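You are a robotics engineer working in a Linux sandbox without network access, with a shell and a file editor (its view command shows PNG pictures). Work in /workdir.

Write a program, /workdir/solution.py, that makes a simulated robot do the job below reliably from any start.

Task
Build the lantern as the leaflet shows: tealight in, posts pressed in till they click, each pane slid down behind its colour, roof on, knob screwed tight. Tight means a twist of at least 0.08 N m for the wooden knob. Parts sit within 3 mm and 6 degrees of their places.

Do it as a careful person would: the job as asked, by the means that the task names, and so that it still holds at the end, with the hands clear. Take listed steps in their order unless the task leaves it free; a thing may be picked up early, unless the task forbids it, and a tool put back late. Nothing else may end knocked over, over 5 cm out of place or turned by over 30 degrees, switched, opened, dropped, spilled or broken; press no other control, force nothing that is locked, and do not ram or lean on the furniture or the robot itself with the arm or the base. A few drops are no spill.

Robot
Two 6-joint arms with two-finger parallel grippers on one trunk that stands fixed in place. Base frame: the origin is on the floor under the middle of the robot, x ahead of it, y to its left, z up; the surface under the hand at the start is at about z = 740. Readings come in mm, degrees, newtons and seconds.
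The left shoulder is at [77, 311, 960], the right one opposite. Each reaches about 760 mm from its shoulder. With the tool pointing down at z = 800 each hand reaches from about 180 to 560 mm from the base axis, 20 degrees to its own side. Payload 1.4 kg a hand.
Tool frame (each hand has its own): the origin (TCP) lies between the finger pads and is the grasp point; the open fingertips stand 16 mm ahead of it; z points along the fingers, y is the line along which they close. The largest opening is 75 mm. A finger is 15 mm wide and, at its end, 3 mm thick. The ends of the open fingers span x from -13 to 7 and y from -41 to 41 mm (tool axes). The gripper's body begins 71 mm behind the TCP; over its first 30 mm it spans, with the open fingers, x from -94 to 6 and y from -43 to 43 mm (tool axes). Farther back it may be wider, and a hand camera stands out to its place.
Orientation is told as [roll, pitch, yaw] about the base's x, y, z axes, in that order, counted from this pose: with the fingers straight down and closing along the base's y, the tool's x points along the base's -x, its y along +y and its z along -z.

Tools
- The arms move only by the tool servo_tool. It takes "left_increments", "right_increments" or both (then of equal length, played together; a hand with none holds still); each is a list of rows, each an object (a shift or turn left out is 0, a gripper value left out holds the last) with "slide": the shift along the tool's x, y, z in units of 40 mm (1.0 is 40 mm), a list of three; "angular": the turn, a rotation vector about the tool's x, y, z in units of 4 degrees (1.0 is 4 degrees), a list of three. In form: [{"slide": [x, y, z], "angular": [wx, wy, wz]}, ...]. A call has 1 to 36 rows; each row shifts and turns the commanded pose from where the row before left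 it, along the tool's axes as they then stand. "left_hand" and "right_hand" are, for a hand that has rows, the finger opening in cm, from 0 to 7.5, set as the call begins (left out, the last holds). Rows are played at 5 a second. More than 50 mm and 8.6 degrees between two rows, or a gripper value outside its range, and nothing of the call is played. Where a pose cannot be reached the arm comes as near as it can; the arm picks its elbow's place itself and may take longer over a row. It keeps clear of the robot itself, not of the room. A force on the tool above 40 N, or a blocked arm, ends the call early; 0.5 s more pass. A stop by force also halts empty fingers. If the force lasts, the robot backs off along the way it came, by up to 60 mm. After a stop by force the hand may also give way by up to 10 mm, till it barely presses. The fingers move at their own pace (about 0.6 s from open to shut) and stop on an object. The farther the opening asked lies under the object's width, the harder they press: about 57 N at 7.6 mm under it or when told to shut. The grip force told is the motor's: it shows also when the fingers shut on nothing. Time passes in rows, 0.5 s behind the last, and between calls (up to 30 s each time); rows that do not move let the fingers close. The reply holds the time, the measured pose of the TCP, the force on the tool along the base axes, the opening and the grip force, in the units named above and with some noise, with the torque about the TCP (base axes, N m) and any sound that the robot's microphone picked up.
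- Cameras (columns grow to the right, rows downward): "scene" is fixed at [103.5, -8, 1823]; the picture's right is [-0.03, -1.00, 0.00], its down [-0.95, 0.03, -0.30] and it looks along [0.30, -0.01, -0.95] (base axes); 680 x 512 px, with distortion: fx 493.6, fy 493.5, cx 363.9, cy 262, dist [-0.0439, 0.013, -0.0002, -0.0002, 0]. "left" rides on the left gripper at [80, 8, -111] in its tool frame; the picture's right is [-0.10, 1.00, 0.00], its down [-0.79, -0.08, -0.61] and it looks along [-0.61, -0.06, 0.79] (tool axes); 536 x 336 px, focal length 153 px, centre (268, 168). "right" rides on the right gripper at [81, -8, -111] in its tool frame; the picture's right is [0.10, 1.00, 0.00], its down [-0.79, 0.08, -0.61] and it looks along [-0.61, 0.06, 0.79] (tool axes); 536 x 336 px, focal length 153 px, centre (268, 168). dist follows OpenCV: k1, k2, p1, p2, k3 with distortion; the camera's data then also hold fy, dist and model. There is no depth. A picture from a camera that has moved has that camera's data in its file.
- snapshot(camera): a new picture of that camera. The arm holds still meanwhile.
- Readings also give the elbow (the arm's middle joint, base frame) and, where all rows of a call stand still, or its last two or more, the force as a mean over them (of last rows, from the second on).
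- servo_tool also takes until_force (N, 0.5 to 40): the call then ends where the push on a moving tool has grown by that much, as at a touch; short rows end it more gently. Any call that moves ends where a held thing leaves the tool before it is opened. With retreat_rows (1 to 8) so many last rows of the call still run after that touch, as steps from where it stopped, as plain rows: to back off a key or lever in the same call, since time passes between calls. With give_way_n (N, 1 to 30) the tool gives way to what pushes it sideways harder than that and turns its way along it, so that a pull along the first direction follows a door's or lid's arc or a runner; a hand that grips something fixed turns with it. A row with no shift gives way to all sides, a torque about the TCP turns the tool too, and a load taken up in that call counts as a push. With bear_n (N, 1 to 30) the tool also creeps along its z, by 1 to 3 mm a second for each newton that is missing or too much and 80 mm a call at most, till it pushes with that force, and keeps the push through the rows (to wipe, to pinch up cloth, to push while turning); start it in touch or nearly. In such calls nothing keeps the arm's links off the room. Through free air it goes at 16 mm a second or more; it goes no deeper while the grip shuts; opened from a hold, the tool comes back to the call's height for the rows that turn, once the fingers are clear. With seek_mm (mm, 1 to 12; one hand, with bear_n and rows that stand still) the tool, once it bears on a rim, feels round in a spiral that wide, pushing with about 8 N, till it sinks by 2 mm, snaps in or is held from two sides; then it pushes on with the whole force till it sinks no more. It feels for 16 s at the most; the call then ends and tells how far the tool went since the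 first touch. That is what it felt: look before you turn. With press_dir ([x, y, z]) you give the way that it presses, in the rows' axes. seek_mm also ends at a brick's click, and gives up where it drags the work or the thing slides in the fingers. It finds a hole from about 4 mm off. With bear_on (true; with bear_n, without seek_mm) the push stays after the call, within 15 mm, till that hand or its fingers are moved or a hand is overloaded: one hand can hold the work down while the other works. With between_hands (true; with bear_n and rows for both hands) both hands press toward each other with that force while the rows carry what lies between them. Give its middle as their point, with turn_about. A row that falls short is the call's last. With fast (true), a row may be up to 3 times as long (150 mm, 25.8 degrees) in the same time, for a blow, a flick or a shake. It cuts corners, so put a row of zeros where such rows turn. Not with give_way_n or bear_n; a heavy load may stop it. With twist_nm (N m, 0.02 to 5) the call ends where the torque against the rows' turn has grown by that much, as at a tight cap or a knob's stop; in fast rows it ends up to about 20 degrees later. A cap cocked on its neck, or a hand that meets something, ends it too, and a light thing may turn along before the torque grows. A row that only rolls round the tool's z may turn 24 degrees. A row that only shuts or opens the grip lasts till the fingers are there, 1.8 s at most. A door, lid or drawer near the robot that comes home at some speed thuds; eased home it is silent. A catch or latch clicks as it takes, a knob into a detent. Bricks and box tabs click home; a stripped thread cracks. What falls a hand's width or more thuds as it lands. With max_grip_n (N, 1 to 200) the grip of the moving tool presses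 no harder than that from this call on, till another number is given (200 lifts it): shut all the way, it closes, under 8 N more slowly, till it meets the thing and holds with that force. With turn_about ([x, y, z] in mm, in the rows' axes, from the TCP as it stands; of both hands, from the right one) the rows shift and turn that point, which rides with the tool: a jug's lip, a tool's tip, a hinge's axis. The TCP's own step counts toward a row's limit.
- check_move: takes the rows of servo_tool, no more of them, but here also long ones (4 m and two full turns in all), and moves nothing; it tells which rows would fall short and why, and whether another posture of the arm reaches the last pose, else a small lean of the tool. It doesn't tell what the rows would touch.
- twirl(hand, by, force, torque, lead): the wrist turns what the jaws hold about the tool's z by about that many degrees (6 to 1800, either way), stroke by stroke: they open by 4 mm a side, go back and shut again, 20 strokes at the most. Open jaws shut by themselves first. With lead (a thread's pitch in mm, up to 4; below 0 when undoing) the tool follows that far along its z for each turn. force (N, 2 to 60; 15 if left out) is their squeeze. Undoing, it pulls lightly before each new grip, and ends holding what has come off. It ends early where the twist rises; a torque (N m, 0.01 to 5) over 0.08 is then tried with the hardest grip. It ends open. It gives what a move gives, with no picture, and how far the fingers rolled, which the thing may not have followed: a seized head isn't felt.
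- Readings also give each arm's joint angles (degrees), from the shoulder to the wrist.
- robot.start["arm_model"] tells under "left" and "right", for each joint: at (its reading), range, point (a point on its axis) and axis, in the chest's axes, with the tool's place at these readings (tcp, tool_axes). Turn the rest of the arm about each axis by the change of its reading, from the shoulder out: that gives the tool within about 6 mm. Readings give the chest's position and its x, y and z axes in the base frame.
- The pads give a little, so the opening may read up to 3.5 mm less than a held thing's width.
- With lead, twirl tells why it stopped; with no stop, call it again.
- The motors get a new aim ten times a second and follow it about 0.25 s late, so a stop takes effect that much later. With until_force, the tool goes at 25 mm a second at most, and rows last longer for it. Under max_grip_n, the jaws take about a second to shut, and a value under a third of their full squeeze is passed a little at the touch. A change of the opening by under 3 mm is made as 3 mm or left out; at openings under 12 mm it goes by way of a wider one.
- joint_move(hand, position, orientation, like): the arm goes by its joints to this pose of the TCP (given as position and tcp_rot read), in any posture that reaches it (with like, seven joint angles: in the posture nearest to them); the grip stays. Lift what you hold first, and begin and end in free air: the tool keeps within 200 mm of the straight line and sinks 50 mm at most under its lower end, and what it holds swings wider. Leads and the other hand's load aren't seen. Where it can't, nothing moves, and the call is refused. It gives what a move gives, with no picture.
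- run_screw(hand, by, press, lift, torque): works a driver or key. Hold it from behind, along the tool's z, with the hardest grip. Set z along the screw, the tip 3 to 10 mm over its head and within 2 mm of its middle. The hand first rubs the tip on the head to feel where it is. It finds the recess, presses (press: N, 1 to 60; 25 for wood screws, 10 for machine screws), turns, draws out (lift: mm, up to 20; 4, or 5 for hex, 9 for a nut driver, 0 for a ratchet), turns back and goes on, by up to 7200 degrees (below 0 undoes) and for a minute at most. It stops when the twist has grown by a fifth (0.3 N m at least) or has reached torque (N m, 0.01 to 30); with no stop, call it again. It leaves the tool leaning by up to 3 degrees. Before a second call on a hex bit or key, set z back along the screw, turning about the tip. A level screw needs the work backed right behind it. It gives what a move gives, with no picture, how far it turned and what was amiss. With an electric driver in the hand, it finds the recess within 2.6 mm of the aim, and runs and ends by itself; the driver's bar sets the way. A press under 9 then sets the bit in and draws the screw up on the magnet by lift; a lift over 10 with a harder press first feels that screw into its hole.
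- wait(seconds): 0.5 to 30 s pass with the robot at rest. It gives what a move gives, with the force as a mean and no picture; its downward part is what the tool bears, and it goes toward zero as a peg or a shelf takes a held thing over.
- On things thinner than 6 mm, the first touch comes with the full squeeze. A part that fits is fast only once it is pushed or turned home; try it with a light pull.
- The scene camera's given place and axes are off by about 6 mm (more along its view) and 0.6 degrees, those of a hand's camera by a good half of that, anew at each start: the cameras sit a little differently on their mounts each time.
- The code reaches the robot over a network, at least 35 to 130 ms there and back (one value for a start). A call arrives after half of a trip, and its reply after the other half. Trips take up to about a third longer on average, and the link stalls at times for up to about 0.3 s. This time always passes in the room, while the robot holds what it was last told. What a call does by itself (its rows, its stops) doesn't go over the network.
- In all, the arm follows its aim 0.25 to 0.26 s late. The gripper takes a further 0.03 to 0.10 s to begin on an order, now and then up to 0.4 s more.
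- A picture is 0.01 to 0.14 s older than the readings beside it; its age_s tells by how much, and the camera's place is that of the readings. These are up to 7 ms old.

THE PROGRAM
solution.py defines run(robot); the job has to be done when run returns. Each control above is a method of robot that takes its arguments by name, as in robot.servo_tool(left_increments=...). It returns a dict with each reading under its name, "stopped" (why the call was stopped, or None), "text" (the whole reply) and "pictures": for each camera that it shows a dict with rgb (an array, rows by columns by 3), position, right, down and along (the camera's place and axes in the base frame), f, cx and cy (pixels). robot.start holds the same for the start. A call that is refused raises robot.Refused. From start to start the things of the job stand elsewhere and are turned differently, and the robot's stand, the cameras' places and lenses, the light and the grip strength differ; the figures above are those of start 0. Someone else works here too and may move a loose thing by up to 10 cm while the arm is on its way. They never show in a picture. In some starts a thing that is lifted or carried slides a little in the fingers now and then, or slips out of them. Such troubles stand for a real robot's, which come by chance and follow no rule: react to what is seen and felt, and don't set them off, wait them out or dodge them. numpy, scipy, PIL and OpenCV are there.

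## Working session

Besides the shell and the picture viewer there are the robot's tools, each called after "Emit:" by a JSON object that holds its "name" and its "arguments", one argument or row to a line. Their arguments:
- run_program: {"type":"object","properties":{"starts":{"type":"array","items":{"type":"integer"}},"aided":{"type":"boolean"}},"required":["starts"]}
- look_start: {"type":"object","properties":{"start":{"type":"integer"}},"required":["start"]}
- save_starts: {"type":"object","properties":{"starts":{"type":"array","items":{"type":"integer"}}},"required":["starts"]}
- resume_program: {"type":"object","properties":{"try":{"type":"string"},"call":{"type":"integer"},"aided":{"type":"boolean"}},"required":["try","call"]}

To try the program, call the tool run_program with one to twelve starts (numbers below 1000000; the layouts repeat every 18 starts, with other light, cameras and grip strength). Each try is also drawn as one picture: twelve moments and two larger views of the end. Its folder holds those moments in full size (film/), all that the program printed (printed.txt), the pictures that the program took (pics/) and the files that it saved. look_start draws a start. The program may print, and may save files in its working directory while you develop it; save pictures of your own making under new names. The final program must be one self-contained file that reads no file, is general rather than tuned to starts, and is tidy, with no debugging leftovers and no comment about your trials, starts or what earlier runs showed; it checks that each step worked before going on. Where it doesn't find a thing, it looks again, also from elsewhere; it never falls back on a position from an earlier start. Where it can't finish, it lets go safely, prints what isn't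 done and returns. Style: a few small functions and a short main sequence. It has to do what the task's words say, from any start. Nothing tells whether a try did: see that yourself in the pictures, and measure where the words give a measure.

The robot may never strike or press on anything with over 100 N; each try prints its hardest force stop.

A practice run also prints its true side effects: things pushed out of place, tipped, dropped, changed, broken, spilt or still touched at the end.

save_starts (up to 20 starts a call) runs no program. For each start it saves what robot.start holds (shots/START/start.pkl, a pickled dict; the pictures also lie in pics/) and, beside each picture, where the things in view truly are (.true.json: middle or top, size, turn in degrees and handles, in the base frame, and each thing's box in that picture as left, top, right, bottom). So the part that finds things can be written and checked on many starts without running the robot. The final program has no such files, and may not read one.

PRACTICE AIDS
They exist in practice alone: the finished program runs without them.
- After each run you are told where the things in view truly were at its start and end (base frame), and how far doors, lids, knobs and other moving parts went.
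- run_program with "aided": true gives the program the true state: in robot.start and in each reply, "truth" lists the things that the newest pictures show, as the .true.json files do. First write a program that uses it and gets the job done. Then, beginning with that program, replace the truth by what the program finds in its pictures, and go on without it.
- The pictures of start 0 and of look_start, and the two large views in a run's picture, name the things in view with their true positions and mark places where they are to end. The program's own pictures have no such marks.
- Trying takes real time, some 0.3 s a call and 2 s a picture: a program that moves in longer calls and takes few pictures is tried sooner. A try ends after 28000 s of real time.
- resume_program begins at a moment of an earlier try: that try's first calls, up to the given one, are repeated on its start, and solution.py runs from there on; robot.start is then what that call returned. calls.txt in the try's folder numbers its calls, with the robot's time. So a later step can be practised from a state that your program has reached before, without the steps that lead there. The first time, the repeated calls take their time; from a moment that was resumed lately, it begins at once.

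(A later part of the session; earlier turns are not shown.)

Emit:
{"name": "run_program", "arguments": {
  "starts": [103,104,110,112,113,111,118,119,120,121,122,123],
  "aided": true
}}

```text
start 103: the program ran to its end; ended at 434 s after 373 calls; force stops 0; side effects: none; picture: runs/065_start103/film.png
truly, at the start (base frame, mm): beeswax tealight middle [525.0, -355.0, 756.0], turned -90.0 degrees; red glass pane middle [442.0, -265.0, 798.0], turned -90.0 degrees; blue glass pane middle [542.0, -150.0, 798.0], turned -90.0 degrees; yellow glass pane middle [442.0, -155.0, 798.0], turned -90.0 degrees; green glass pane middle [542.0, -260.0, 798.0], turned -90.0 degrees; lantern roof middle [449.0, 230.0, 777.0], turned -82.0 degrees; grooved lantern post middle [553.0, 325.0, 807.0], turned -90.0 degrees; grooved lantern post middle [553.0, 265.0, 807.0], turned -90.0 degrees; grooved lantern post middle [553.0, 205.0, 807.0], turned -90.0 degrees; grooved lantern post middle [553.0, 145.0, 807.0], turned -90.0 degrees; wooden knob middle [505.0, 380.0, 766.0], turned -90.0 degrees; purple moon cloth middle [418.0, 605.0, 763.0], its own corners [[350.0, 643.0, 740.0], [337.0, 532.0, 741.0], [557.0, 514.0, 740.0], [476.0, 714.0, 740.0]], 38% lying open
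truly, at the end (base frame, mm): beeswax tealight middle [485.0, 9.0, 771.0], turned -108.0 degrees; red glass pane middle [443.0, -265.0, 798.0], turned -90.0 degrees; blue glass pane middle [543.0, -150.0, 798.0], turned -90.0 degrees; yellow glass pane middle [443.0, -155.0, 798.0], turned -90.0 degrees; green glass pane middle [544.0, -260.0, 798.0], turned -90.0 degrees; lantern roof middle [449.0, 230.0, 777.0], turned -82.0 degrees; grooved lantern post middle [441.0, 54.0, 814.0], turned -90.0 degrees; grooved lantern post middle [441.0, -34.0, 814.0], turned -90.0 degrees; grooved lantern post middle [529.0, 54.0, 814.0], turned -90.0 degrees; grooved lantern post middle [529.0, -34.0, 814.0], turned -90.0 degrees; wooden knob middle [505.0, 380.0, 766.0], turned -90.0 degrees; slate lantern base middle [485.0, 10.0, 759.0], turned -90.0 degrees; lantern board middle [485.0, 10.0, 752.0], turned -90.0 degrees; lantern leaflet middle [721.0, 62.0, 873.0], turned -91.0 degrees
  2.2 -1.9] [0.7 0.2 0. ] lag [ 18.4 -12.3  35.4] limit 0.0 F [-4.6  2.2 14.2] [-0.7 -7.7 -7.1] .9  43.1] true [-44.  44.  46.] tilt 0
[365 421s]    !!  ['heard: snap']
[365 421s]       press [-1.2  2.7 -3.5] [0.8 0.2 0.1] lag [ 21.6 -14.4  40.6] limit 0.0 F [-0.6  0.6 16.9] [-1.  -9.1 -8. ] .2  41.5] true [-44.  44.  45.] tilt 0
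[368 426s]     fingers l 30 -> 30.4 0.0
[370 428s]     look l 97 0.60 jump [ 0.2  0.2  0.1 -0.  -0.   0.1] base [0.5 0.3 0.1]
[371 428s]     look r 98 0.79 jump [-0. -0.  0. -0.  0.  0.] base [ 0.4  0.4 -0.1]
[372 432s]     swing l [-69.2 190.2 198.9] yaw -65 lean 56 lag [ 0.8  0.2 -1.1]
[373 434s]     fingers l 0 -> 0.0 36.4
ENOUGH
[373 434s] END cpu 53 wall 508

start 104: the program ran to its end; ended at 378 s after 304 calls; force stops 0; side effects: none; picture: runs/065_start104/film.png
truly, at the start (base frame, mm): beeswax tealight middle [542.0, -376.0, 756.0], turned 125.0 degrees; red glass pane middle [442.0, -265.0, 798.0], turned -90.0 degrees; blue glass pane middle [542.0, -150.0, 798.0], turned -90.0 degrees; yellow glass pane middle [442.0, -155.0, 798.0], turned -90.0 degrees; green glass pane middle [542.0, -260.0, 798.0], turned -90.0 degrees; lantern roof middle [449.0, 230.0, 777.0], turned -82.0 degrees; grooved lantern post middle [553.0, 325.0, 807.0], turned -90.0 degrees; grooved lantern post middle [553.0, 265.0, 807.0], turned -90.0 degrees; grooved lantern post middle [553.0, 205.0, 807.0], turned -90.0 degrees; grooved lantern post middle [553.0, 145.0, 807.0], turned -90.0 degrees; wooden knob middle [498.0, 350.0, 762.0], turned -66.0 degrees; purple moon cloth middle [418.0, 605.0, 763.0], its own corners [[350.0, 643.0, 740.0], [337.0, 532.0, 741.0], [557.0, 514.0, 740.0], [476.0, 714.0, 740.0]], 38% lying open
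truly, at the end (base frame, mm): beeswax tealight middle [486.0, 11.0, 771.0], turned 163.0 degrees; red glass pane middle [442.0, -265.0, 798.0], turned -90.0 degrees; blue glass pane middle [542.0, -150.0, 798.0], turned -90.0 degrees; yellow glass pane middle [442.0, -155.0, 798.0], turned -90.0 degrees; green glass pane middle [542.0, -260.0, 798.0], turned -90.0 degrees; lantern roof middle [449.0, 230.0, 777.0], turned -82.0 degrees; grooved lantern post middle [441.0, -34.0, 814.0], turned -90.0 degrees; grooved lantern post middle [529.0, 54.0, 814.0], turned -90.0 degrees; grooved lantern post middle [529.0, -34.0, 814.0], turned -90.0 degrees; grooved lantern post middle [441.0, 54.0, 814.0], turned -90.0 degrees; wooden knob middle [498.0, 350.0, 762.0], turned -66.0 degrees; slate lantern base middle [485.0, 10.0, 759.0], turned -90.0 degrees; lantern board middle [485.0, 10.0, 752.0], turned -90.0 degrees; lantern leaflet middle [715.0, 7.0, 873.0], turned -91.0 degrees
1
[295 363s]    !!  ['heard: snap']
[295 363s]       press [-1.6  1.5 -5.1] [ 0.4  0.3 -0.1] lag [ 24.8 -14.   34.2] limit 0.0 F [-1.7  1.5 15.3] [-0.1 -8.8 -6.3] .6  39.9] true [-44.  44.  45.] tilt 0
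[298 368s]     fingers l 30 -> 30.4 0.1
[300 370s]     look l 83 0.76 jump [ 0.  -0.2 -0.2  0.   0.1  0. ] base [-0.   0.4  0.1]
[301 370s]     look r 84 0.75 jump [-0. -0.  0.  0.  0.  0.] base [0.2 0.2 0. ]
[301 370s]     swing lack 0.44 2 [-42.8  76.7 130.6]
[302 372s]     swing l [-43.1  77.4 169.5] yaw -12 lean 56 lag [-0.4  0.7 -1. ]
[303 376s]     swing l [-69.  191.5 200.2] yaw -65 lean 56 lag [0.9 1.5 0.2]
[304 378s]     fingers l 0 -> 0.0 39.4
ENOUGH
[304 378s] END cpu 45 wall 419

start 110: the program ran to its end; ended at 531 s after 488 calls; force stops 0; side effects: none; picture: runs/065_start110/film.png
truly, at the start (base frame, mm): beeswax tealight middle [510.0, -380.0, 756.0], turned -113.0 degrees; red glass pane middle [442.0, -265.0, 798.0], turned -90.0 degrees; blue glass pane middle [542.0, -150.0, 798.0], turned -90.0 degrees; yellow glass pane middle [442.0, -155.0, 798.0], turned -90.0 degrees; green glass pane middle [542.0, -260.0, 798.0], turned -90.0 degrees; lantern roof middle [434.0, 234.0, 777.0], turned -61.0 degrees; grooved lantern post middle [553.0, 325.0, 807.0], turned -90.0 degrees; grooved lantern post middle [553.0, 265.0, 807.0], turned -90.0 degrees; grooved lantern post middle [553.0, 205.0, 807.0], turned -90.0 degrees; grooved lantern post middle [553.0, 145.0, 807.0], turned -90.0 degrees; wooden knob middle [505.0, 380.0, 766.0], turned -90.0 degrees; purple moon cloth middle [418.0, 605.0, 763.0], its own corners [[350.0, 643.0, 740.0], [337.0, 532.0, 741.0], [557.0, 514.0, 740.0], [476.0, 714.0, 740.0]], 38% lying open
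truly, at the end (base frame, mm): beeswax tealight middle [485.0, 9.0, 771.0], turned -12.0 degrees; red glass pane middle [443.0, -265.0, 798.0], turned -90.0 degrees; blue glass pane middle [543.0, -150.0, 798.0], turned -90.0 degrees; yellow glass pane middle [443.0, -155.0, 798.0], turned -90.0 degrees; green glass pane middle [543.0, -260.0, 798.0], turned -90.0 degrees; lantern roof middle [434.0, 234.0, 777.0], turned -61.0 degrees; grooved lantern post middle [441.0, -34.0, 814.0], turned -90.0 degrees; grooved lantern post middle [529.0, 53.0, 814.0], turned -90.0 degrees; grooved lantern post middle [529.0, -35.0, 814.0], turned -90.0 degrees; grooved lantern post middle [441.0, 54.0, 814.0], turned -90.0 degrees; wooden knob middle [505.0, 380.0, 766.0], turned -90.0 degrees; slate lantern base middle [485.0, 10.0, 759.0], turned -90.0 degrees; lantern board middle [485.0, 10.0, 752.0], turned -90.0 degrees; lantern leaflet middle [725.0, 56.0, 873.0], turned -92.0 degrees
9 517s]    !!  ['heard: snap']
[479 517s]       press [-1.6  1.  -5.7] [ 0.7  0.4 -0.2] lag [ 18.5 -14.2  38.9] limit 0.0 F [ 1.   1.2 15.1] [-0.3 -8.3 -7.9] .8  39.2] true [-44.  44.  45.] tilt 1
[482 522s]     fingers l 30 -> 30.4 0.0
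[484 524s]     look l 130 0.58 jump [ 0.4 -0.  -0.2  0.1  0.   0.1] base [-0.4  0.2 -0.3]
[485 524s]     look r 131 0.76 jump [-0. -0.  0. -0.  0. -0.] base [-0.   0.2 -0.5]
[485 524s]     swing lack 0.16 2 [-23.1  85.8 130.9]
[486 526s]     swing l [-23.   85.9 171.1] yaw -19 lean 62 lag [0.  0.1 0.1]
[487 529s]     swing l [-69.1 190.6 198.6] yaw -65 lean 55 lag [ 0.9  0.6 -1.4]
[488 531s]     fingers l 0 -> 0.0 39.7
ENOUGH
[488 531s] END cpu 68 wall 590

start 112: the program ran to its end; ended at 494 s after 409 calls; force stops 0; side effects: none; picture: runs/065_start112/film.png
truly, at the start (base frame, mm): beeswax tealight middle [525.0, -355.0, 756.0], turned -90.0 degrees; red glass pane middle [442.0, -265.0, 798.0], turned -90.0 degrees; blue glass pane middle [542.0, -150.0, 798.0], turned -90.0 degrees; yellow glass pane middle [442.0, -155.0, 798.0], turned -90.0 degrees; green glass pane middle [542.0, -260.0, 798.0], turned -90.0 degrees; lantern roof middle [449.0, 230.0, 777.0], turned -82.0 degrees; grooved lantern post middle [553.0, 325.0, 807.0], turned -90.0 degrees; grooved lantern post middle [553.0, 265.0, 807.0], turned -90.0 degrees; grooved lantern post middle [553.0, 205.0, 807.0], turned -90.0 degrees; grooved lantern post middle [553.0, 145.0, 807.0], turned -90.0 degrees; wooden knob middle [493.0, 441.0, 753.0], turned 166.0 degrees; purple moon cloth middle [418.0, 605.0, 763.0], its own corners [[350.0, 643.0, 740.0], [337.0, 532.0, 741.0], [557.0, 514.0, 740.0], [476.0, 714.0, 740.0]], 38% lying open
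truly, at the end (base frame, mm): beeswax tealight middle [486.0, 10.0, 771.0], turned -92.0 degrees; red glass pane middle [443.0, -265.0, 798.0], turned -90.0 degrees; blue glass pane middle [543.0, -150.0, 798.0], turned -90.0 degrees; yellow glass pane middle [443.0, -155.0, 798.0], turned -90.0 degrees; green glass pane middle [544.0, -259.0, 798.0], turned -90.0 degrees; lantern roof middle [449.0, 230.0, 777.0], turned -82.0 degrees; grooved lantern post middle [441.0, -34.0, 814.0], turned -90.0 degrees; grooved lantern post middle [529.0, 54.0, 814.0], turned -90.0 degrees; grooved lantern post middle [529.0, -34.0, 814.0], turned 180.0 degrees; grooved lantern post middle [441.0, 54.0, 814.0], turned -90.0 degrees; slate lantern base middle [485.0, 10.0, 759.0], turned -90.0 degrees; lantern board middle [485.0, 10.0, 752.0], turned -90.0 degrees; lantern leaflet middle [718.0, 47.0, 873.0], turned -89.0 degrees
80s]    !!  ['heard: snap']
[400 480s]       press [-1.3  2.3 -5.9] [ 0.5  0.4 -0.1] lag [ 25.1 -15.3  37.2] limit 0.0 F [-6.1 -0.5 16.4] [-0.2 -9.2 -7.3] .4  39.1] true [-44.  44.  45.] tilt 0
[403 485s]     fingers l 30 -> 30.4 0.0
[405 487s]     look l 109 0.77 jump [ 0.2 -0.9 -0.6  0.2  0.1  0.1] base [-0.   0.3 -0. ]
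[406 487s]     look r 110 0.81 jump [-0. -0. -0. -0.  0. -0.] base [ 0.2  0.2 -0. ]
[406 487s]     swing lack 0.39 2 [-42.   76.8 131.3]
[407 489s]     swing l [-40.4  76.2 173. ] yaw -12 lean 56 lag [ 1.5 -0.6  1.7]
[408 492s]     swing l [-70.  190.8 199.1] yaw -64 lean 56 lag [-0.   1.  -0.8]
[409 494s]     fingers l 0 -> 0.0 39.2
ENOUGH
[409 494s] END cpu 65 wall 571

start 113: the program ran to its end; ended at 524 s after 419 calls; force stops 0; side effects: none; picture: runs/065_start113/film.png
truly, at the start (base frame, mm): beeswax tealight middle [472.0, -396.0, 755.0], turned -168.0 degrees; red glass pane middle [392.0, -265.0, 798.0], turned -90.0 degrees; blue glass pane middle [492.0, -150.0, 798.0], turned -90.0 degrees; yellow glass pane middle [392.0, -155.0, 798.0], turned -90.0 degrees; green glass pane middle [492.0, -260.0, 798.0], turned -90.0 degrees; lantern roof middle [399.0, 230.0, 777.0], turned -82.0 degrees; grooved lantern post middle [503.0, 325.0, 807.0], turned -90.0 degrees; grooved lantern post middle [503.0, 265.0, 807.0], turned -90.0 degrees; grooved lantern post middle [503.0, 205.0, 807.0], turned -90.0 degrees; grooved lantern post middle [503.0, 145.0, 807.0], turned -90.0 degrees; wooden knob middle [443.0, 341.0, 762.0], turned 157.0 degrees; purple moon cloth middle [368.0, 605.0, 763.0], its own corners [[300.0, 643.0, 740.0], [287.0, 532.0, 741.0], [507.0, 514.0, 740.0], [426.0, 714.0, 740.0]], 38% lying open
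truly, at the end (base frame, mm): beeswax tealight middle [434.0, 10.0, 771.0], turned -74.0 degrees; red glass pane middle [392.0, -265.0, 798.0], turned -90.0 degrees; blue glass pane middle [492.0, -150.0, 798.0], turned -90.0 degrees; yellow glass pane middle [392.0, -155.0, 798.0], turned -90.0 degrees; green glass pane middle [492.0, -260.0, 798.0], turned -90.0 degrees; lantern roof middle [399.0, 230.0, 777.0], turned -82.0 degrees; grooved lantern post middle [391.0, 54.0, 814.0], turned 90.0 degrees; grooved lantern post middle [391.0, -34.0, 814.0], turned -91.0 degrees; grooved lantern post middle [479.0, 54.0, 814.0], turned -90.0 degrees; grooved lantern post middle [479.0, -34.0, 814.0], turned -180.0 degrees; wooden knob middle [444.0, 343.0, 762.0], turned -113.0 degrees; slate lantern base middle [435.0, 10.0, 759.0], turned -90.0 degrees; lantern board middle [435.0, 10.0, 752.0], turned -90.0 degrees; lantern leaflet middle [669.0, 30.0, 873.0], turned -90.0 degrees
10s]    !!  ['heard: snap']
[410 510s]       press [-1.5  1.2 -3.7] [ 0.4  0.4 -0.4] lag [ 21.5 -16.   30.9] limit 0.0 F [-1.6 -1.6 13.4] [ 0.4 -7.8 -7. ] .3  41.3] true [-44.  44.  45.] tilt 0
[413 515s]     fingers l 30 -> 30.4 0.0
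[415 517s]     look l 115 0.78 jump [ 0.3  0.1  0.2 -0.1  0.   0. ] base [-0.2  0.2 -0.1]
[416 517s]     look r 116 0.74 jump [ 0.  0. -0.  0.  0.  0.] base [-0.1  0.2 -0.1]
[416 517s]     swing lack 0.44 2 [-41.6  77.8 129. ]
[417 519s]     swing l [-41.9  77.3 168.7] yaw -12 lean 56 lag [-0.3 -0.4 -0.3]
[418 522s]     swing l [-69.8 190.  199.3] yaw -65 lean 56 lag [ 0.2  0.1 -0.6]
[419 524s]     fingers l 0 -> 0.0 42.0
ENOUGH
[419 524s] END cpu 73 wall 595

start 111: the program ran to its end; ended at 368 s after 318 calls; force stops 0; side effects: none; picture: runs/065_start111/film.png
truly, at the start (base frame, mm): beeswax tealight middle [511.0, -470.0, 747.0], turned -77.0 degrees; red glass pane middle [442.0, -265.0, 798.0], turned -90.0 degrees; blue glass pane middle [542.0, -150.0, 798.0], turned -90.0 degrees; yellow glass pane middle [442.0, -155.0, 798.0], turned -90.0 degrees; green glass pane middle [542.0, -260.0, 798.0], turned -90.0 degrees; lantern roof middle [449.0, 230.0, 777.0], turned -82.0 degrees; grooved lantern post middle [553.0, 325.0, 807.0], turned -90.0 degrees; grooved lantern post middle [553.0, 265.0, 807.0], turned -90.0 degrees; grooved lantern post middle [553.0, 205.0, 807.0], turned -90.0 degrees; grooved lantern post middle [553.0, 145.0, 807.0], turned -90.0 degrees; wooden knob middle [461.0, 455.0, 753.0], turned -53.0 degrees; purple moon cloth middle [418.0, 605.0, 763.0], its own corners [[350.0, 643.0, 740.0], [337.0, 532.0, 741.0], [557.0, 514.0, 740.0], [476.0, 714.0, 740.0]], 38% lying open
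truly, at the end (base frame, mm): beeswax tealight middle [485.0, 10.0, 771.0], turned -97.0 degrees; red glass pane middle [442.0, -265.0, 798.0], turned -90.0 degrees; blue glass pane middle [542.0, -150.0, 798.0], turned -90.0 degrees; yellow glass pane middle [442.0, -155.0, 798.0], turned -90.0 degrees; green glass pane middle [542.0, -260.0, 798.0], turned -90.0 degrees; lantern roof middle [449.0, 230.0, 777.0], turned -82.0 degrees; grooved lantern post middle [441.0, 54.0, 814.0], turned -91.0 degrees; grooved lantern post middle [441.0, -34.0, 814.0], turned -91.0 degrees; grooved lantern post middle [529.0, 54.0, 814.0], turned -90.0 degrees; grooved lantern post middle [529.0, -34.0, 814.0], turned -91.0 degrees; wooden knob middle [461.0, 455.0, 753.0], turned -53.0 degrees; slate lantern base middle [485.0, 10.0, 759.0], turned -90.0 degrees; lantern board middle [485.0, 10.0, 752.0], turned -90.0 degrees; lantern leaflet middle [717.0, 10.0, 873.0], turned -91.0 degrees
 355s]    !!  ['heard: snap']
[309 355s]       press [-1.8  1.3 -2.5] [ 0.4  0.3 -0.3] lag [ 27.3 -14.6  23.1] limit 0.0 F [ 2.2 -1.2 12.5] [ 1.  -7.8 -3.8] .5  42.5] true [-44.  44.  45.] tilt 0
[312 360s]     fingers l 30 -> 30.0 0.1
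[314 362s]     look l 87 0.81 jump [ 0.4 -0.3 -0.1  0.   0.   0.1] base [-0.1  0.2 -0. ]
[315 362s]     look r 88 0.77 jump [-0. -0. -0.  0.  0.  0.] base [ 0.1  0.2 -0.1]
[315 362s]     swing lack 0.41 2 [-41.8  78.9 129.7]
[316 364s]     swing l [-41.3  78.3 168.3] yaw -12 lean 44 lag [ 0.4 -0.6 -1.3]
[317 366s]     swing l [-69.4 190.9 198.8] yaw -64 lean 56 lag [ 0.5  1.  -1.2]
[318 368s]     fingers l 0 -> 0.0 38.1
ENOUGH
[318 368s] END cpu 40 wall 419

start 118: the program ran to its end; ended at 433 s after 356 calls; force stops 0; side effects: none; picture: runs/065_start118/film.png
truly, at the start (base frame, mm): beeswax tealight middle [572.0, -417.0, 747.0], turned 124.0 degrees; red glass pane middle [442.0, -265.0, 798.0], turned -90.0 degrees; blue glass pane middle [542.0, -150.0, 798.0], turned -90.0 degrees; yellow glass pane middle [442.0, -155.0, 798.0], turned -90.0 degrees; green glass pane middle [542.0, -260.0, 798.0], turned -90.0 degrees; lantern roof middle [449.0, 230.0, 777.0], turned -82.0 degrees; grooved lantern post middle [553.0, 325.0, 807.0], turned -90.0 degrees; grooved lantern post middle [553.0, 265.0, 807.0], turned -90.0 degrees; grooved lantern post middle [553.0, 205.0, 807.0], turned -90.0 degrees; grooved lantern post middle [553.0, 145.0, 807.0], turned -90.0 degrees; wooden knob middle [503.0, 444.0, 753.0], turned 98.0 degrees; purple moon cloth middle [418.0, 605.0, 763.0], its own corners [[350.0, 643.0, 740.0], [337.0, 532.0, 741.0], [557.0, 514.0, 740.0], [476.0, 714.0, 740.0]], 38% lying open
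truly, at the end (base frame, mm): beeswax tealight middle [486.0, 11.0, 771.0], turned -166.0 degrees; red glass pane middle [442.0, -265.0, 798.0], turned -90.0 degrees; blue glass pane middle [542.0, -150.0, 798.0], turned -90.0 degrees; yellow glass pane middle [442.0, -155.0, 798.0], turned -90.0 degrees; green glass pane middle [542.0, -260.0, 798.0], turned -90.0 degrees; lantern roof middle [449.0, 230.0, 777.0], turned -82.0 degrees; grooved lantern post middle [441.0, -34.0, 814.0], turned -90.0 degrees; grooved lantern post middle [529.0, 54.0, 814.0], turned -90.0 degrees; grooved lantern post middle [441.0, 54.0, 814.0], turned 0.0 degrees; grooved lantern post middle [529.0, -34.0, 814.0], turned -90.0 degrees; wooden knob middle [503.0, 444.0, 753.0], turned 98.0 degrees; slate lantern base middle [485.0, 10.0, 759.0], turned -90.0 degrees; lantern board middle [485.0, 10.0, 752.0], turned -90.0 degrees; lantern leaflet middle [724.0, 13.0, 873.0], turned -88.0 degrees
 419s]    !!  ['heard: snap']
[347 419s]       press [-1.7  1.  -4.3] [ 0.4  0.5 -0.4] lag [ 24.9 -17.4  35.1] limit 0.0 F [-5.9  2.4 18.9] [ 0.6 -8.9 -6.5] .2  40.7] true [-44.  44.  45.] tilt 0
[350 424s]     fingers l 30 -> 30.4 0.0
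[352 426s]     look l 97 0.79 jump [ 0.1  1.   0.7 -0.2 -0.  -0. ] base [-0.2  0.3 -0.2]
[353 426s]     look r 98 0.78 jump [-0.  0.  0. -0.  0.  0.] base [ 0.1  0.2 -0.1]
[353 426s]     swing lack 0.40 2 [-43.   79.9 131.2]
[354 428s]     swing l [-43.4  79.7 170.1] yaw -13 lean 55 lag [-0.5 -0.2 -1.2]
[355 431s]     swing l [-69.3 190.7 199.3] yaw -64 lean 56 lag [ 0.7  0.9 -0.6]
[356 433s]     fingers l 0 -> 0.0 42.2
ENOUGH
[356 433s] END cpu 48 wall 475

start 119: the program ran to its end; ended at 337 s after 283 calls; force stops 0; side effects: none; picture: runs/065_start119/film.png
truly, at the start (base frame, mm): beeswax tealight middle [567.0, -467.0, 747.0], turned -112.0 degrees; red glass pane middle [442.0, -265.0, 798.0], turned -90.0 degrees; blue glass pane middle [542.0, -150.0, 798.0], turned -90.0 degrees; yellow glass pane middle [442.0, -155.0, 798.0], turned -90.0 degrees; green glass pane middle [542.0, -260.0, 798.0], turned -90.0 degrees; lantern roof middle [449.0, 230.0, 777.0], turned -82.0 degrees; grooved lantern post middle [553.0, 325.0, 807.0], turned -90.0 degrees; grooved lantern post middle [553.0, 265.0, 807.0], turned -90.0 degrees; grooved lantern post middle [553.0, 205.0, 807.0], turned -90.0 degrees; grooved lantern post middle [553.0, 145.0, 807.0], turned -90.0 degrees; wooden knob middle [496.0, 343.0, 762.0], turned 116.0 degrees; purple moon cloth middle [418.0, 605.0, 763.0], its own corners [[350.0, 643.0, 740.0], [337.0, 532.0, 741.0], [557.0, 514.0, 740.0], [476.0, 714.0, 740.0]], 38% lying open
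truly, at the end (base frame, mm): beeswax tealight middle [486.0, 9.0, 771.0], turned -135.0 degrees; red glass pane middle [442.0, -265.0, 798.0], turned -90.0 degrees; blue glass pane middle [542.0, -150.0, 798.0], turned -90.0 degrees; yellow glass pane middle [442.0, -155.0, 798.0], turned -90.0 degrees; green glass pane middle [542.0, -260.0, 798.0], turned -90.0 degrees; lantern roof middle [449.0, 230.0, 777.0], turned -82.0 degrees; grooved lantern post middle [441.0, 54.0, 814.0], turned -90.0 degrees; grooved lantern post middle [441.0, -34.0, 814.0], turned -90.0 degrees; grooved lantern post middle [529.0, 54.0, 814.0], turned -90.0 degrees; grooved lantern post middle [529.0, -34.0, 814.0], turned -90.0 degrees; wooden knob middle [496.0, 343.0, 762.0], turned 116.0 degrees; slate lantern base middle [485.0, 10.0, 759.0], turned -90.0 degrees; lantern board middle [485.0, 10.0, 752.0], turned -90.0 degrees; lantern leaflet middle [728.0, 56.0, 873.0], turned -91.0 degrees
 324s]    !!  ['heard: snap']
[274 324s]       press [-3.4  1.  -4.2] [ 0.3  0.6 -0.1] lag [ 23.9 -15.   26.7] limit 0.0 F [-7.5  2.7 18.8] [ 1.6 -7.3 -4.7] .2  40.8] true [-44.  44.  45.] tilt 0
[277 328s]     fingers l 30 -> 30.4 0.1
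[279 330s]     look l 77 0.84 jump [ 0.1 -0.2  0.1 -0.   0.   0. ] base [ 0.   0.4 -0. ]
[280 330s]     look r 78 0.73 jump [-0. -0.  0. -0.  0.  0.] base [ 0.3  0.4 -0.1]
[280 330s]     swing lack 0.34 2 [-42.9  79.8 129.4]
[281 332s]     swing l [-42.4  79.9 168.3] yaw -11 lean 43 lag [ 0.5  0.1 -1.1]
[282 335s]     swing l [-68.8 191.2 199.2] yaw -65 lean 56 lag [ 1.2  1.3 -0.7]
[283 337s]     fingers l 0 -> 0.0 35.1
ENOUGH
[283 337s] END cpu 41 wall 388

start 120: the program ran to its end; ended at 337 s after 292 calls; force stops 0; side effects: none; picture: runs/065_start120/film.png
truly, at the start (base frame, mm): beeswax tealight middle [413.0, -453.0, 747.0], turned -86.0 degrees; red glass pane middle [442.0, -265.0, 798.0], turned -90.0 degrees; blue glass pane middle [542.0, -150.0, 798.0], turned -90.0 degrees; yellow glass pane middle [442.0, -155.0, 798.0], turned -90.0 degrees; green glass pane middle [542.0, -260.0, 798.0], turned -90.0 degrees; lantern roof middle [449.0, 230.0, 777.0], turned -82.0 degrees; grooved lantern post middle [553.0, 325.0, 807.0], turned -90.0 degrees; grooved lantern post middle [553.0, 265.0, 807.0], turned -90.0 degrees; grooved lantern post middle [553.0, 205.0, 807.0], turned -90.0 degrees; grooved lantern post middle [553.0, 145.0, 807.0], turned -90.0 degrees; wooden knob middle [493.0, 391.0, 762.0], turned 45.0 degrees; purple moon cloth middle [418.0, 605.0, 763.0], its own corners [[350.0, 643.0, 740.0], [337.0, 532.0, 741.0], [557.0, 514.0, 740.0], [476.0, 714.0, 740.0]], 38% lying open; slate lantern base middle [485.0, 10.0, 759.0], turned -90.0 degrees; lantern board middle [485.0, 10.0, 752.0], turned -90.0 degrees
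truly, at the end (base frame, mm): beeswax tealight middle [486.0, 9.0, 771.0], turned 14.0 degrees; blue glass pane middle [542.0, -150.0, 798.0], turned -90.0 degrees; yellow glass pane middle [442.0, -155.0, 798.0], turned -90.0 degrees; green glass pane middle [542.0, -260.0, 798.0], turned -90.0 degrees; lantern roof middle [449.0, 230.0, 777.0], turned -82.0 degrees; grooved lantern post middle [441.0, 54.0, 814.0], turned -90.0 degrees; grooved lantern post middle [441.0, -34.0, 814.0], turned 180.0 degrees; grooved lantern post middle [529.0, 54.0, 814.0], turned -90.0 degrees; grooved lantern post middle [529.0, -34.0, 814.0], turned -90.0 degrees; wooden knob middle [494.0, 391.0, 762.0], turned 45.0 degrees; slate lantern base middle [485.0, 10.0, 759.0], turned -90.0 degrees; lantern board middle [485.0, 10.0, 752.0], turned -90.0 degrees; lantern leaflet middle [720.0, 85.0, 873.0], turned -91.0 degrees
283 325s]    !!  ['heard: snap']
[283 325s]       press [-2.5  0.7 -2.8] [ 0.4  0.5 -0.1] lag [ 22.5 -13.5  23.1] limit 0.0 F [-3.7  3.5 14.8] [ 1.  -6.7 -3.6] .9  42.2] true [-44.  44.  45.] tilt 0
[286 329s]     fingers l 30 -> 30.2 0.0
[288 331s]     look l 80 0.82 jump [-0.  -0.2  0.  -0.  -0.   0. ] base [-0.2  0.2  0. ]
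[289 331s]     look r 81 0.80 jump [-0.  0.  0.  0.  0.  0.] base [0.1 0.2 0.1]
[289 331s]     swing lack 0.37 2 [-43.3  73.7 129. ]
[290 333s]     swing l [-41.8  74.3 167.1] yaw -10 lean 44 lag [ 1.6  0.6 -1.9]
[291 336s]     swing l [-68.7 189.  199.3] yaw -65 lean 56 lag [ 1.4 -1.  -0.8]
[292 337s]     fingers l 0 -> 0.0 40.3
ENOUGH
[292 337s] END cpu 38 wall 411

start 121: the program ran to its end; ended at 270 s after 246 calls; force stops 0; side effects: none; picture: runs/065_start121/film.png
truly, at the start (base frame, mm): beeswax tealight middle [525.0, -355.0, 756.0], turned -90.0 degrees; red glass pane middle [442.0, -265.0, 798.0], turned -90.0 degrees; blue glass pane middle [542.0, -150.0, 798.0], turned -90.0 degrees; yellow glass pane middle [442.0, -155.0, 798.0], turned -90.0 degrees; green glass pane middle [542.0, -260.0, 798.0], turned -90.0 degrees; lantern roof middle [449.0, 230.0, 777.0], turned -82.0 degrees; grooved lantern post middle [553.0, 325.0, 807.0], turned -90.0 degrees; grooved lantern post middle [553.0, 265.0, 807.0], turned -90.0 degrees; grooved lantern post middle [553.0, 205.0, 807.0], turned -90.0 degrees; grooved lantern post middle [553.0, 145.0, 807.0], turned -90.0 degrees; wooden knob middle [505.0, 380.0, 766.0], turned -90.0 degrees; purple moon cloth middle [418.0, 605.0, 763.0], its own corners [[350.0, 643.0, 740.0], [337.0, 532.0, 741.0], [557.0, 514.0, 740.0], [476.0, 714.0, 740.0]], 38% lying open; slate lantern base middle [485.0, 10.0, 759.0], turned -90.0 degrees; lantern board middle [485.0, 10.0, 752.0], turned -90.0 degrees
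truly, at the end (base frame, mm): beeswax tealight middle [486.0, 10.0, 771.0], turned -129.0 degrees; red glass pane middle [442.0, -265.0, 798.0], turned -90.0 degrees; blue glass pane middle [542.0, -150.0, 798.0], turned -90.0 degrees; yellow glass pane middle [442.0, -155.0, 798.0], turned -90.0 degrees; green glass pane middle [544.0, -260.0, 798.0], turned -90.0 degrees; lantern roof middle [449.0, 230.0, 777.0], turned -82.0 degrees; grooved lantern post middle [441.0, 54.0, 814.0], turned -90.0 degrees; grooved lantern post middle [441.0, -34.0, 814.0], turned -90.0 degrees; grooved lantern post middle [529.0, 54.0, 814.0], turned -89.0 degrees; grooved lantern post middle [529.0, -34.0, 814.0], turned -90.0 degrees; wooden knob middle [505.0, 380.0, 766.0], turned -90.0 degrees; slate lantern base middle [485.0, 10.0, 759.0], turned -90.0 degrees; lantern board middle [485.0, 10.0, 752.0], turned -90.0 degrees; lantern leaflet middle [721.0, 62.0, 873.0], turned -91.0 degrees
0
[237 257s]    !!  ['heard: snap']
[237 257s]       press [-2.5  1.9 -3. ] [ 0.6  0.3 -0.1] lag [ 28.4 -14.   25. ] limit 0.0 F [-1.3  0.1 19.7] [ 0.8 -8.2 -3.7] .   42. ] true [-44.  44.  45.] tilt 0
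[240 262s]     fingers l 30 -> 30.4 0.0
[242 264s]     look l 65 0.82 jump [-0.2  0.2  0.3 -0.1  0.1 -0. ] base [0.1 0.2 0. ]
[243 264s]     look r 66 0.80 jump [-0. -0.  0. -0.  0. -0.] base [0.3 0.3 0. ]
[243 264s]     swing lack 0.32 2 [-44.5  79.5 130.8]
[244 265s]     swing l [-44.2  78.2 168.7] yaw -12 lean 43 lag [ 0.4 -1.2 -2. ]
[245 268s]     swing l [-67.8 189.8 199.1] yaw -64 lean 56 lag [ 2.1 -0.2 -0.9]
[246 270s]     fingers l 0 -> 0.0 37.4
ENOUGH
[246 270s] END cpu 17 wall 322

start 122: the program ran to its end; ended at 721 s after 480 calls; force stops 0; side effects: none; picture: runs/065_start122/film.png
truly, at the start (base frame, mm): beeswax tealight middle [542.0, -376.0, 756.0], turned 125.0 degrees; red glass pane middle [442.0, -265.0, 798.0], turned -90.0 degrees; blue glass pane middle [542.0, -150.0, 798.0], turned -90.0 degrees; yellow glass pane middle [442.0, -155.0, 798.0], turned -90.0 degrees; green glass pane middle [542.0, -260.0, 798.0], turned -90.0 degrees; lantern roof middle [449.0, 230.0, 777.0], turned -82.0 degrees; grooved lantern post middle [553.0, 325.0, 807.0], turned -90.0 degrees; grooved lantern post middle [553.0, 265.0, 807.0], turned -90.0 degrees; grooved lantern post middle [553.0, 205.0, 807.0], turned -90.0 degrees; grooved lantern post middle [553.0, 145.0, 807.0], turned -90.0 degrees; wooden knob middle [498.0, 350.0, 762.0], turned -66.0 degrees; purple moon cloth middle [418.0, 605.0, 763.0], its own corners [[350.0, 643.0, 740.0], [337.0, 532.0, 741.0], [557.0, 514.0, 740.0], [476.0, 714.0, 740.0]], 38% lying open
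truly, at the end (base frame, mm): beeswax tealight middle [485.0, 10.0, 771.0], turned -137.0 degrees; red glass pane middle [442.0, -265.0, 798.0], turned -90.0 degrees; blue glass pane middle [542.0, -150.0, 798.0], turned -90.0 degrees; yellow glass pane middle [442.0, -155.0, 798.0], turned -90.0 degrees; green glass pane middle [542.0, -260.0, 798.0], turned -90.0 degrees; lantern roof middle [449.0, 230.0, 777.0], turned -82.0 degrees; grooved lantern post middle [441.0, -34.0, 814.0], turned -90.0 degrees; grooved lantern post middle [529.0, 54.0, 814.0], turned -90.0 degrees; grooved lantern post middle [582.0, 175.0, 765.0], turned 180.0 degrees; grooved lantern post middle [529.0, -34.0, 814.0], turned -90.0 degrees; wooden knob middle [498.0, 350.0, 762.0], turned -66.0 degrees; slate lantern base middle [485.0, 10.0, 759.0], turned -90.0 degrees; lantern board middle [485.0, 10.0, 752.0], turned -90.0 degrees; lantern leaflet middle [712.0, 8.0, 873.0], turned -91.0 degrees
  5.7]
[475 712s]     swing l [ 98.4 171.3  38.6] yaw 0 lean 25 lag [-0.6 -0.1  1.7]
[476 712s]     look l 166 0.78 jump [ 0.1 -0.4 -0.   0.  -0.   0. ] base [-0.1  0.2 -0.1]
[476 712s]    spot post 166 True [117.1 125.7 -23.2 -74.8  72.6  68.5] [69.3 64.5 44.1 33.7 24.9 18.5 64.9 44.2 61.6 38.  23.2 24.4 30.5 10.3 20.6 32.8 19.7 24.4 65.3]
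[476 712s]   plan post inf  cpu 202
no grip takes the post to its place; trying again
Stopped, as the post could not be fitted. Not fitted: post, yellow pane, green pane, red pane, blue pane, roof, knob.
[479 719s]     swing l [-70.5 191.  200. ] yaw -65 lean 56 lag [-0.4  1.  -0. ]
[480 721s]     fingers l 0 -> 0.0 43.6
[480 721s] END cpu 203 wall 743

start 123: the program ran to its end; ended at 350 s after 296 calls; force stops 0; side effects: none; picture: runs/065_start123/film.png
truly, at the start (base frame, mm): beeswax tealight middle [438.0, -445.0, 747.0], turned -28.0 degrees; red glass pane middle [442.0, -265.0, 798.0], turned -90.0 degrees; blue glass pane middle [542.0, -150.0, 798.0], turned -90.0 degrees; yellow glass pane middle [442.0, -155.0, 798.0], turned -90.0 degrees; green glass pane middle [542.0, -260.0, 798.0], turned -90.0 degrees; lantern roof middle [447.0, 247.0, 777.0], turned 101.0 degrees; grooved lantern post middle [553.0, 325.0, 807.0], turned -90.0 degrees; grooved lantern post middle [553.0, 265.0, 807.0], turned -90.0 degrees; grooved lantern post middle [553.0, 205.0, 807.0], turned -90.0 degrees; grooved lantern post middle [553.0, 145.0, 807.0], turned -90.0 degrees; wooden knob middle [502.0, 437.0, 753.0], turned -177.0 degrees; purple moon cloth middle [418.0, 605.0, 763.0], its own corners [[350.0, 643.0, 740.0], [337.0, 532.0, 741.0], [557.0, 514.0, 740.0], [476.0, 714.0, 740.0]], 38% lying open
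truly, at the end (base frame, mm): beeswax tealight middle [486.0, 10.0, 771.0], turned 11.0 degrees; red glass pane middle [442.0, -265.0, 798.0], turned -90.0 degrees; blue glass pane middle [542.0, -150.0, 798.0], turned -90.0 degrees; yellow glass pane middle [442.0, -155.0, 798.0], turned -90.0 degrees; green glass pane middle [542.0, -260.0, 798.0], turned -90.0 degrees; lantern roof middle [447.0, 247.0, 777.0], turned 101.0 degrees; grooved lantern post middle [441.0, 54.0, 814.0], turned -90.0 degrees; grooved lantern post middle [441.0, -34.0, 814.0], turned -90.0 degrees; grooved lantern post middle [529.0, 54.0, 814.0], turned -90.0 degrees; grooved lantern post middle [529.0, -34.0, 814.0], turned 180.0 degrees; wooden knob middle [502.0, 437.0, 753.0], turned -177.0 degrees; slate lantern base middle [485.0, 10.0, 759.0], turned -90.0 degrees; lantern board middle [485.0, 10.0, 752.0], turned -90.0 degrees; lantern leaflet middle [722.0, 31.0, 873.0], turned -90.0 degrees
 336s]    !!  ['heard: snap']
[287 336s]       press [-0.3  1.7 -5.6] [ 0.7  0.2 -0.2] lag [ 19.4 -11.7  40.1] limit 0.0 F [-4.  -0.7 14.9] [-0.1 -8.9 -7.5] .5  39.4] true [-44.  44.  45.] tilt 0
[290 341s]     fingers l 30 -> 30.2 0.1
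[292 343s]     look l 81 0.68 jump [ 0.3  0.1 -0.1  0.  -0.   0. ] base [-0.7  0.8 -0.3]
[293 343s]     look r 82 0.74 jump [-0.  0. -0. -0. -0.  0.] base [ 0.   0.4 -0.3]
[293 343s]     swing lack 0.19 2 [-24.8  80.2 129.8]
[294 345s]     swing l [-25.6  80.3 167.9] yaw -17 lean 65 lag [-0.8  0.1 -1.9]
[295 349s]     swing l [-70.6 191.1 197.9] yaw -64 lean 56 lag [-0.5  1.1 -2.1]
[296 350s]     fingers l 0 -> 0.0 40.9
ENOUGH
[296 350s] END cpu 34 wall 409
```

```bash
cd /workdir/src; ./mk.sh final; awk 'length>120' [a-g]_*.py; wc /workdir/solution.py; cat mk.sh; python -c "import ast;ast.parse(open('/workdir/solution.py').read())"
```

```text
1483 ../solution.py
 1483  9582 71779 /workdir/solution.py
#!/bin/bash
# mk.sh [checkpoint path] [experiment file] : development build;  mk.sh final : clean build
cd /workdir/src
if [ "$1" = final ]; then cat [a-g]_*.py > ../solution.py
else (cat [a-g]_*.py z_dev.py; echo "RESUME = '$1'"; [ -n "$2" ] && cat $2) > ../solution.py; fi
python -c "import ast;ast.parse(open('/workdir/solution.py').read())" && wc -l ../solution.py
```

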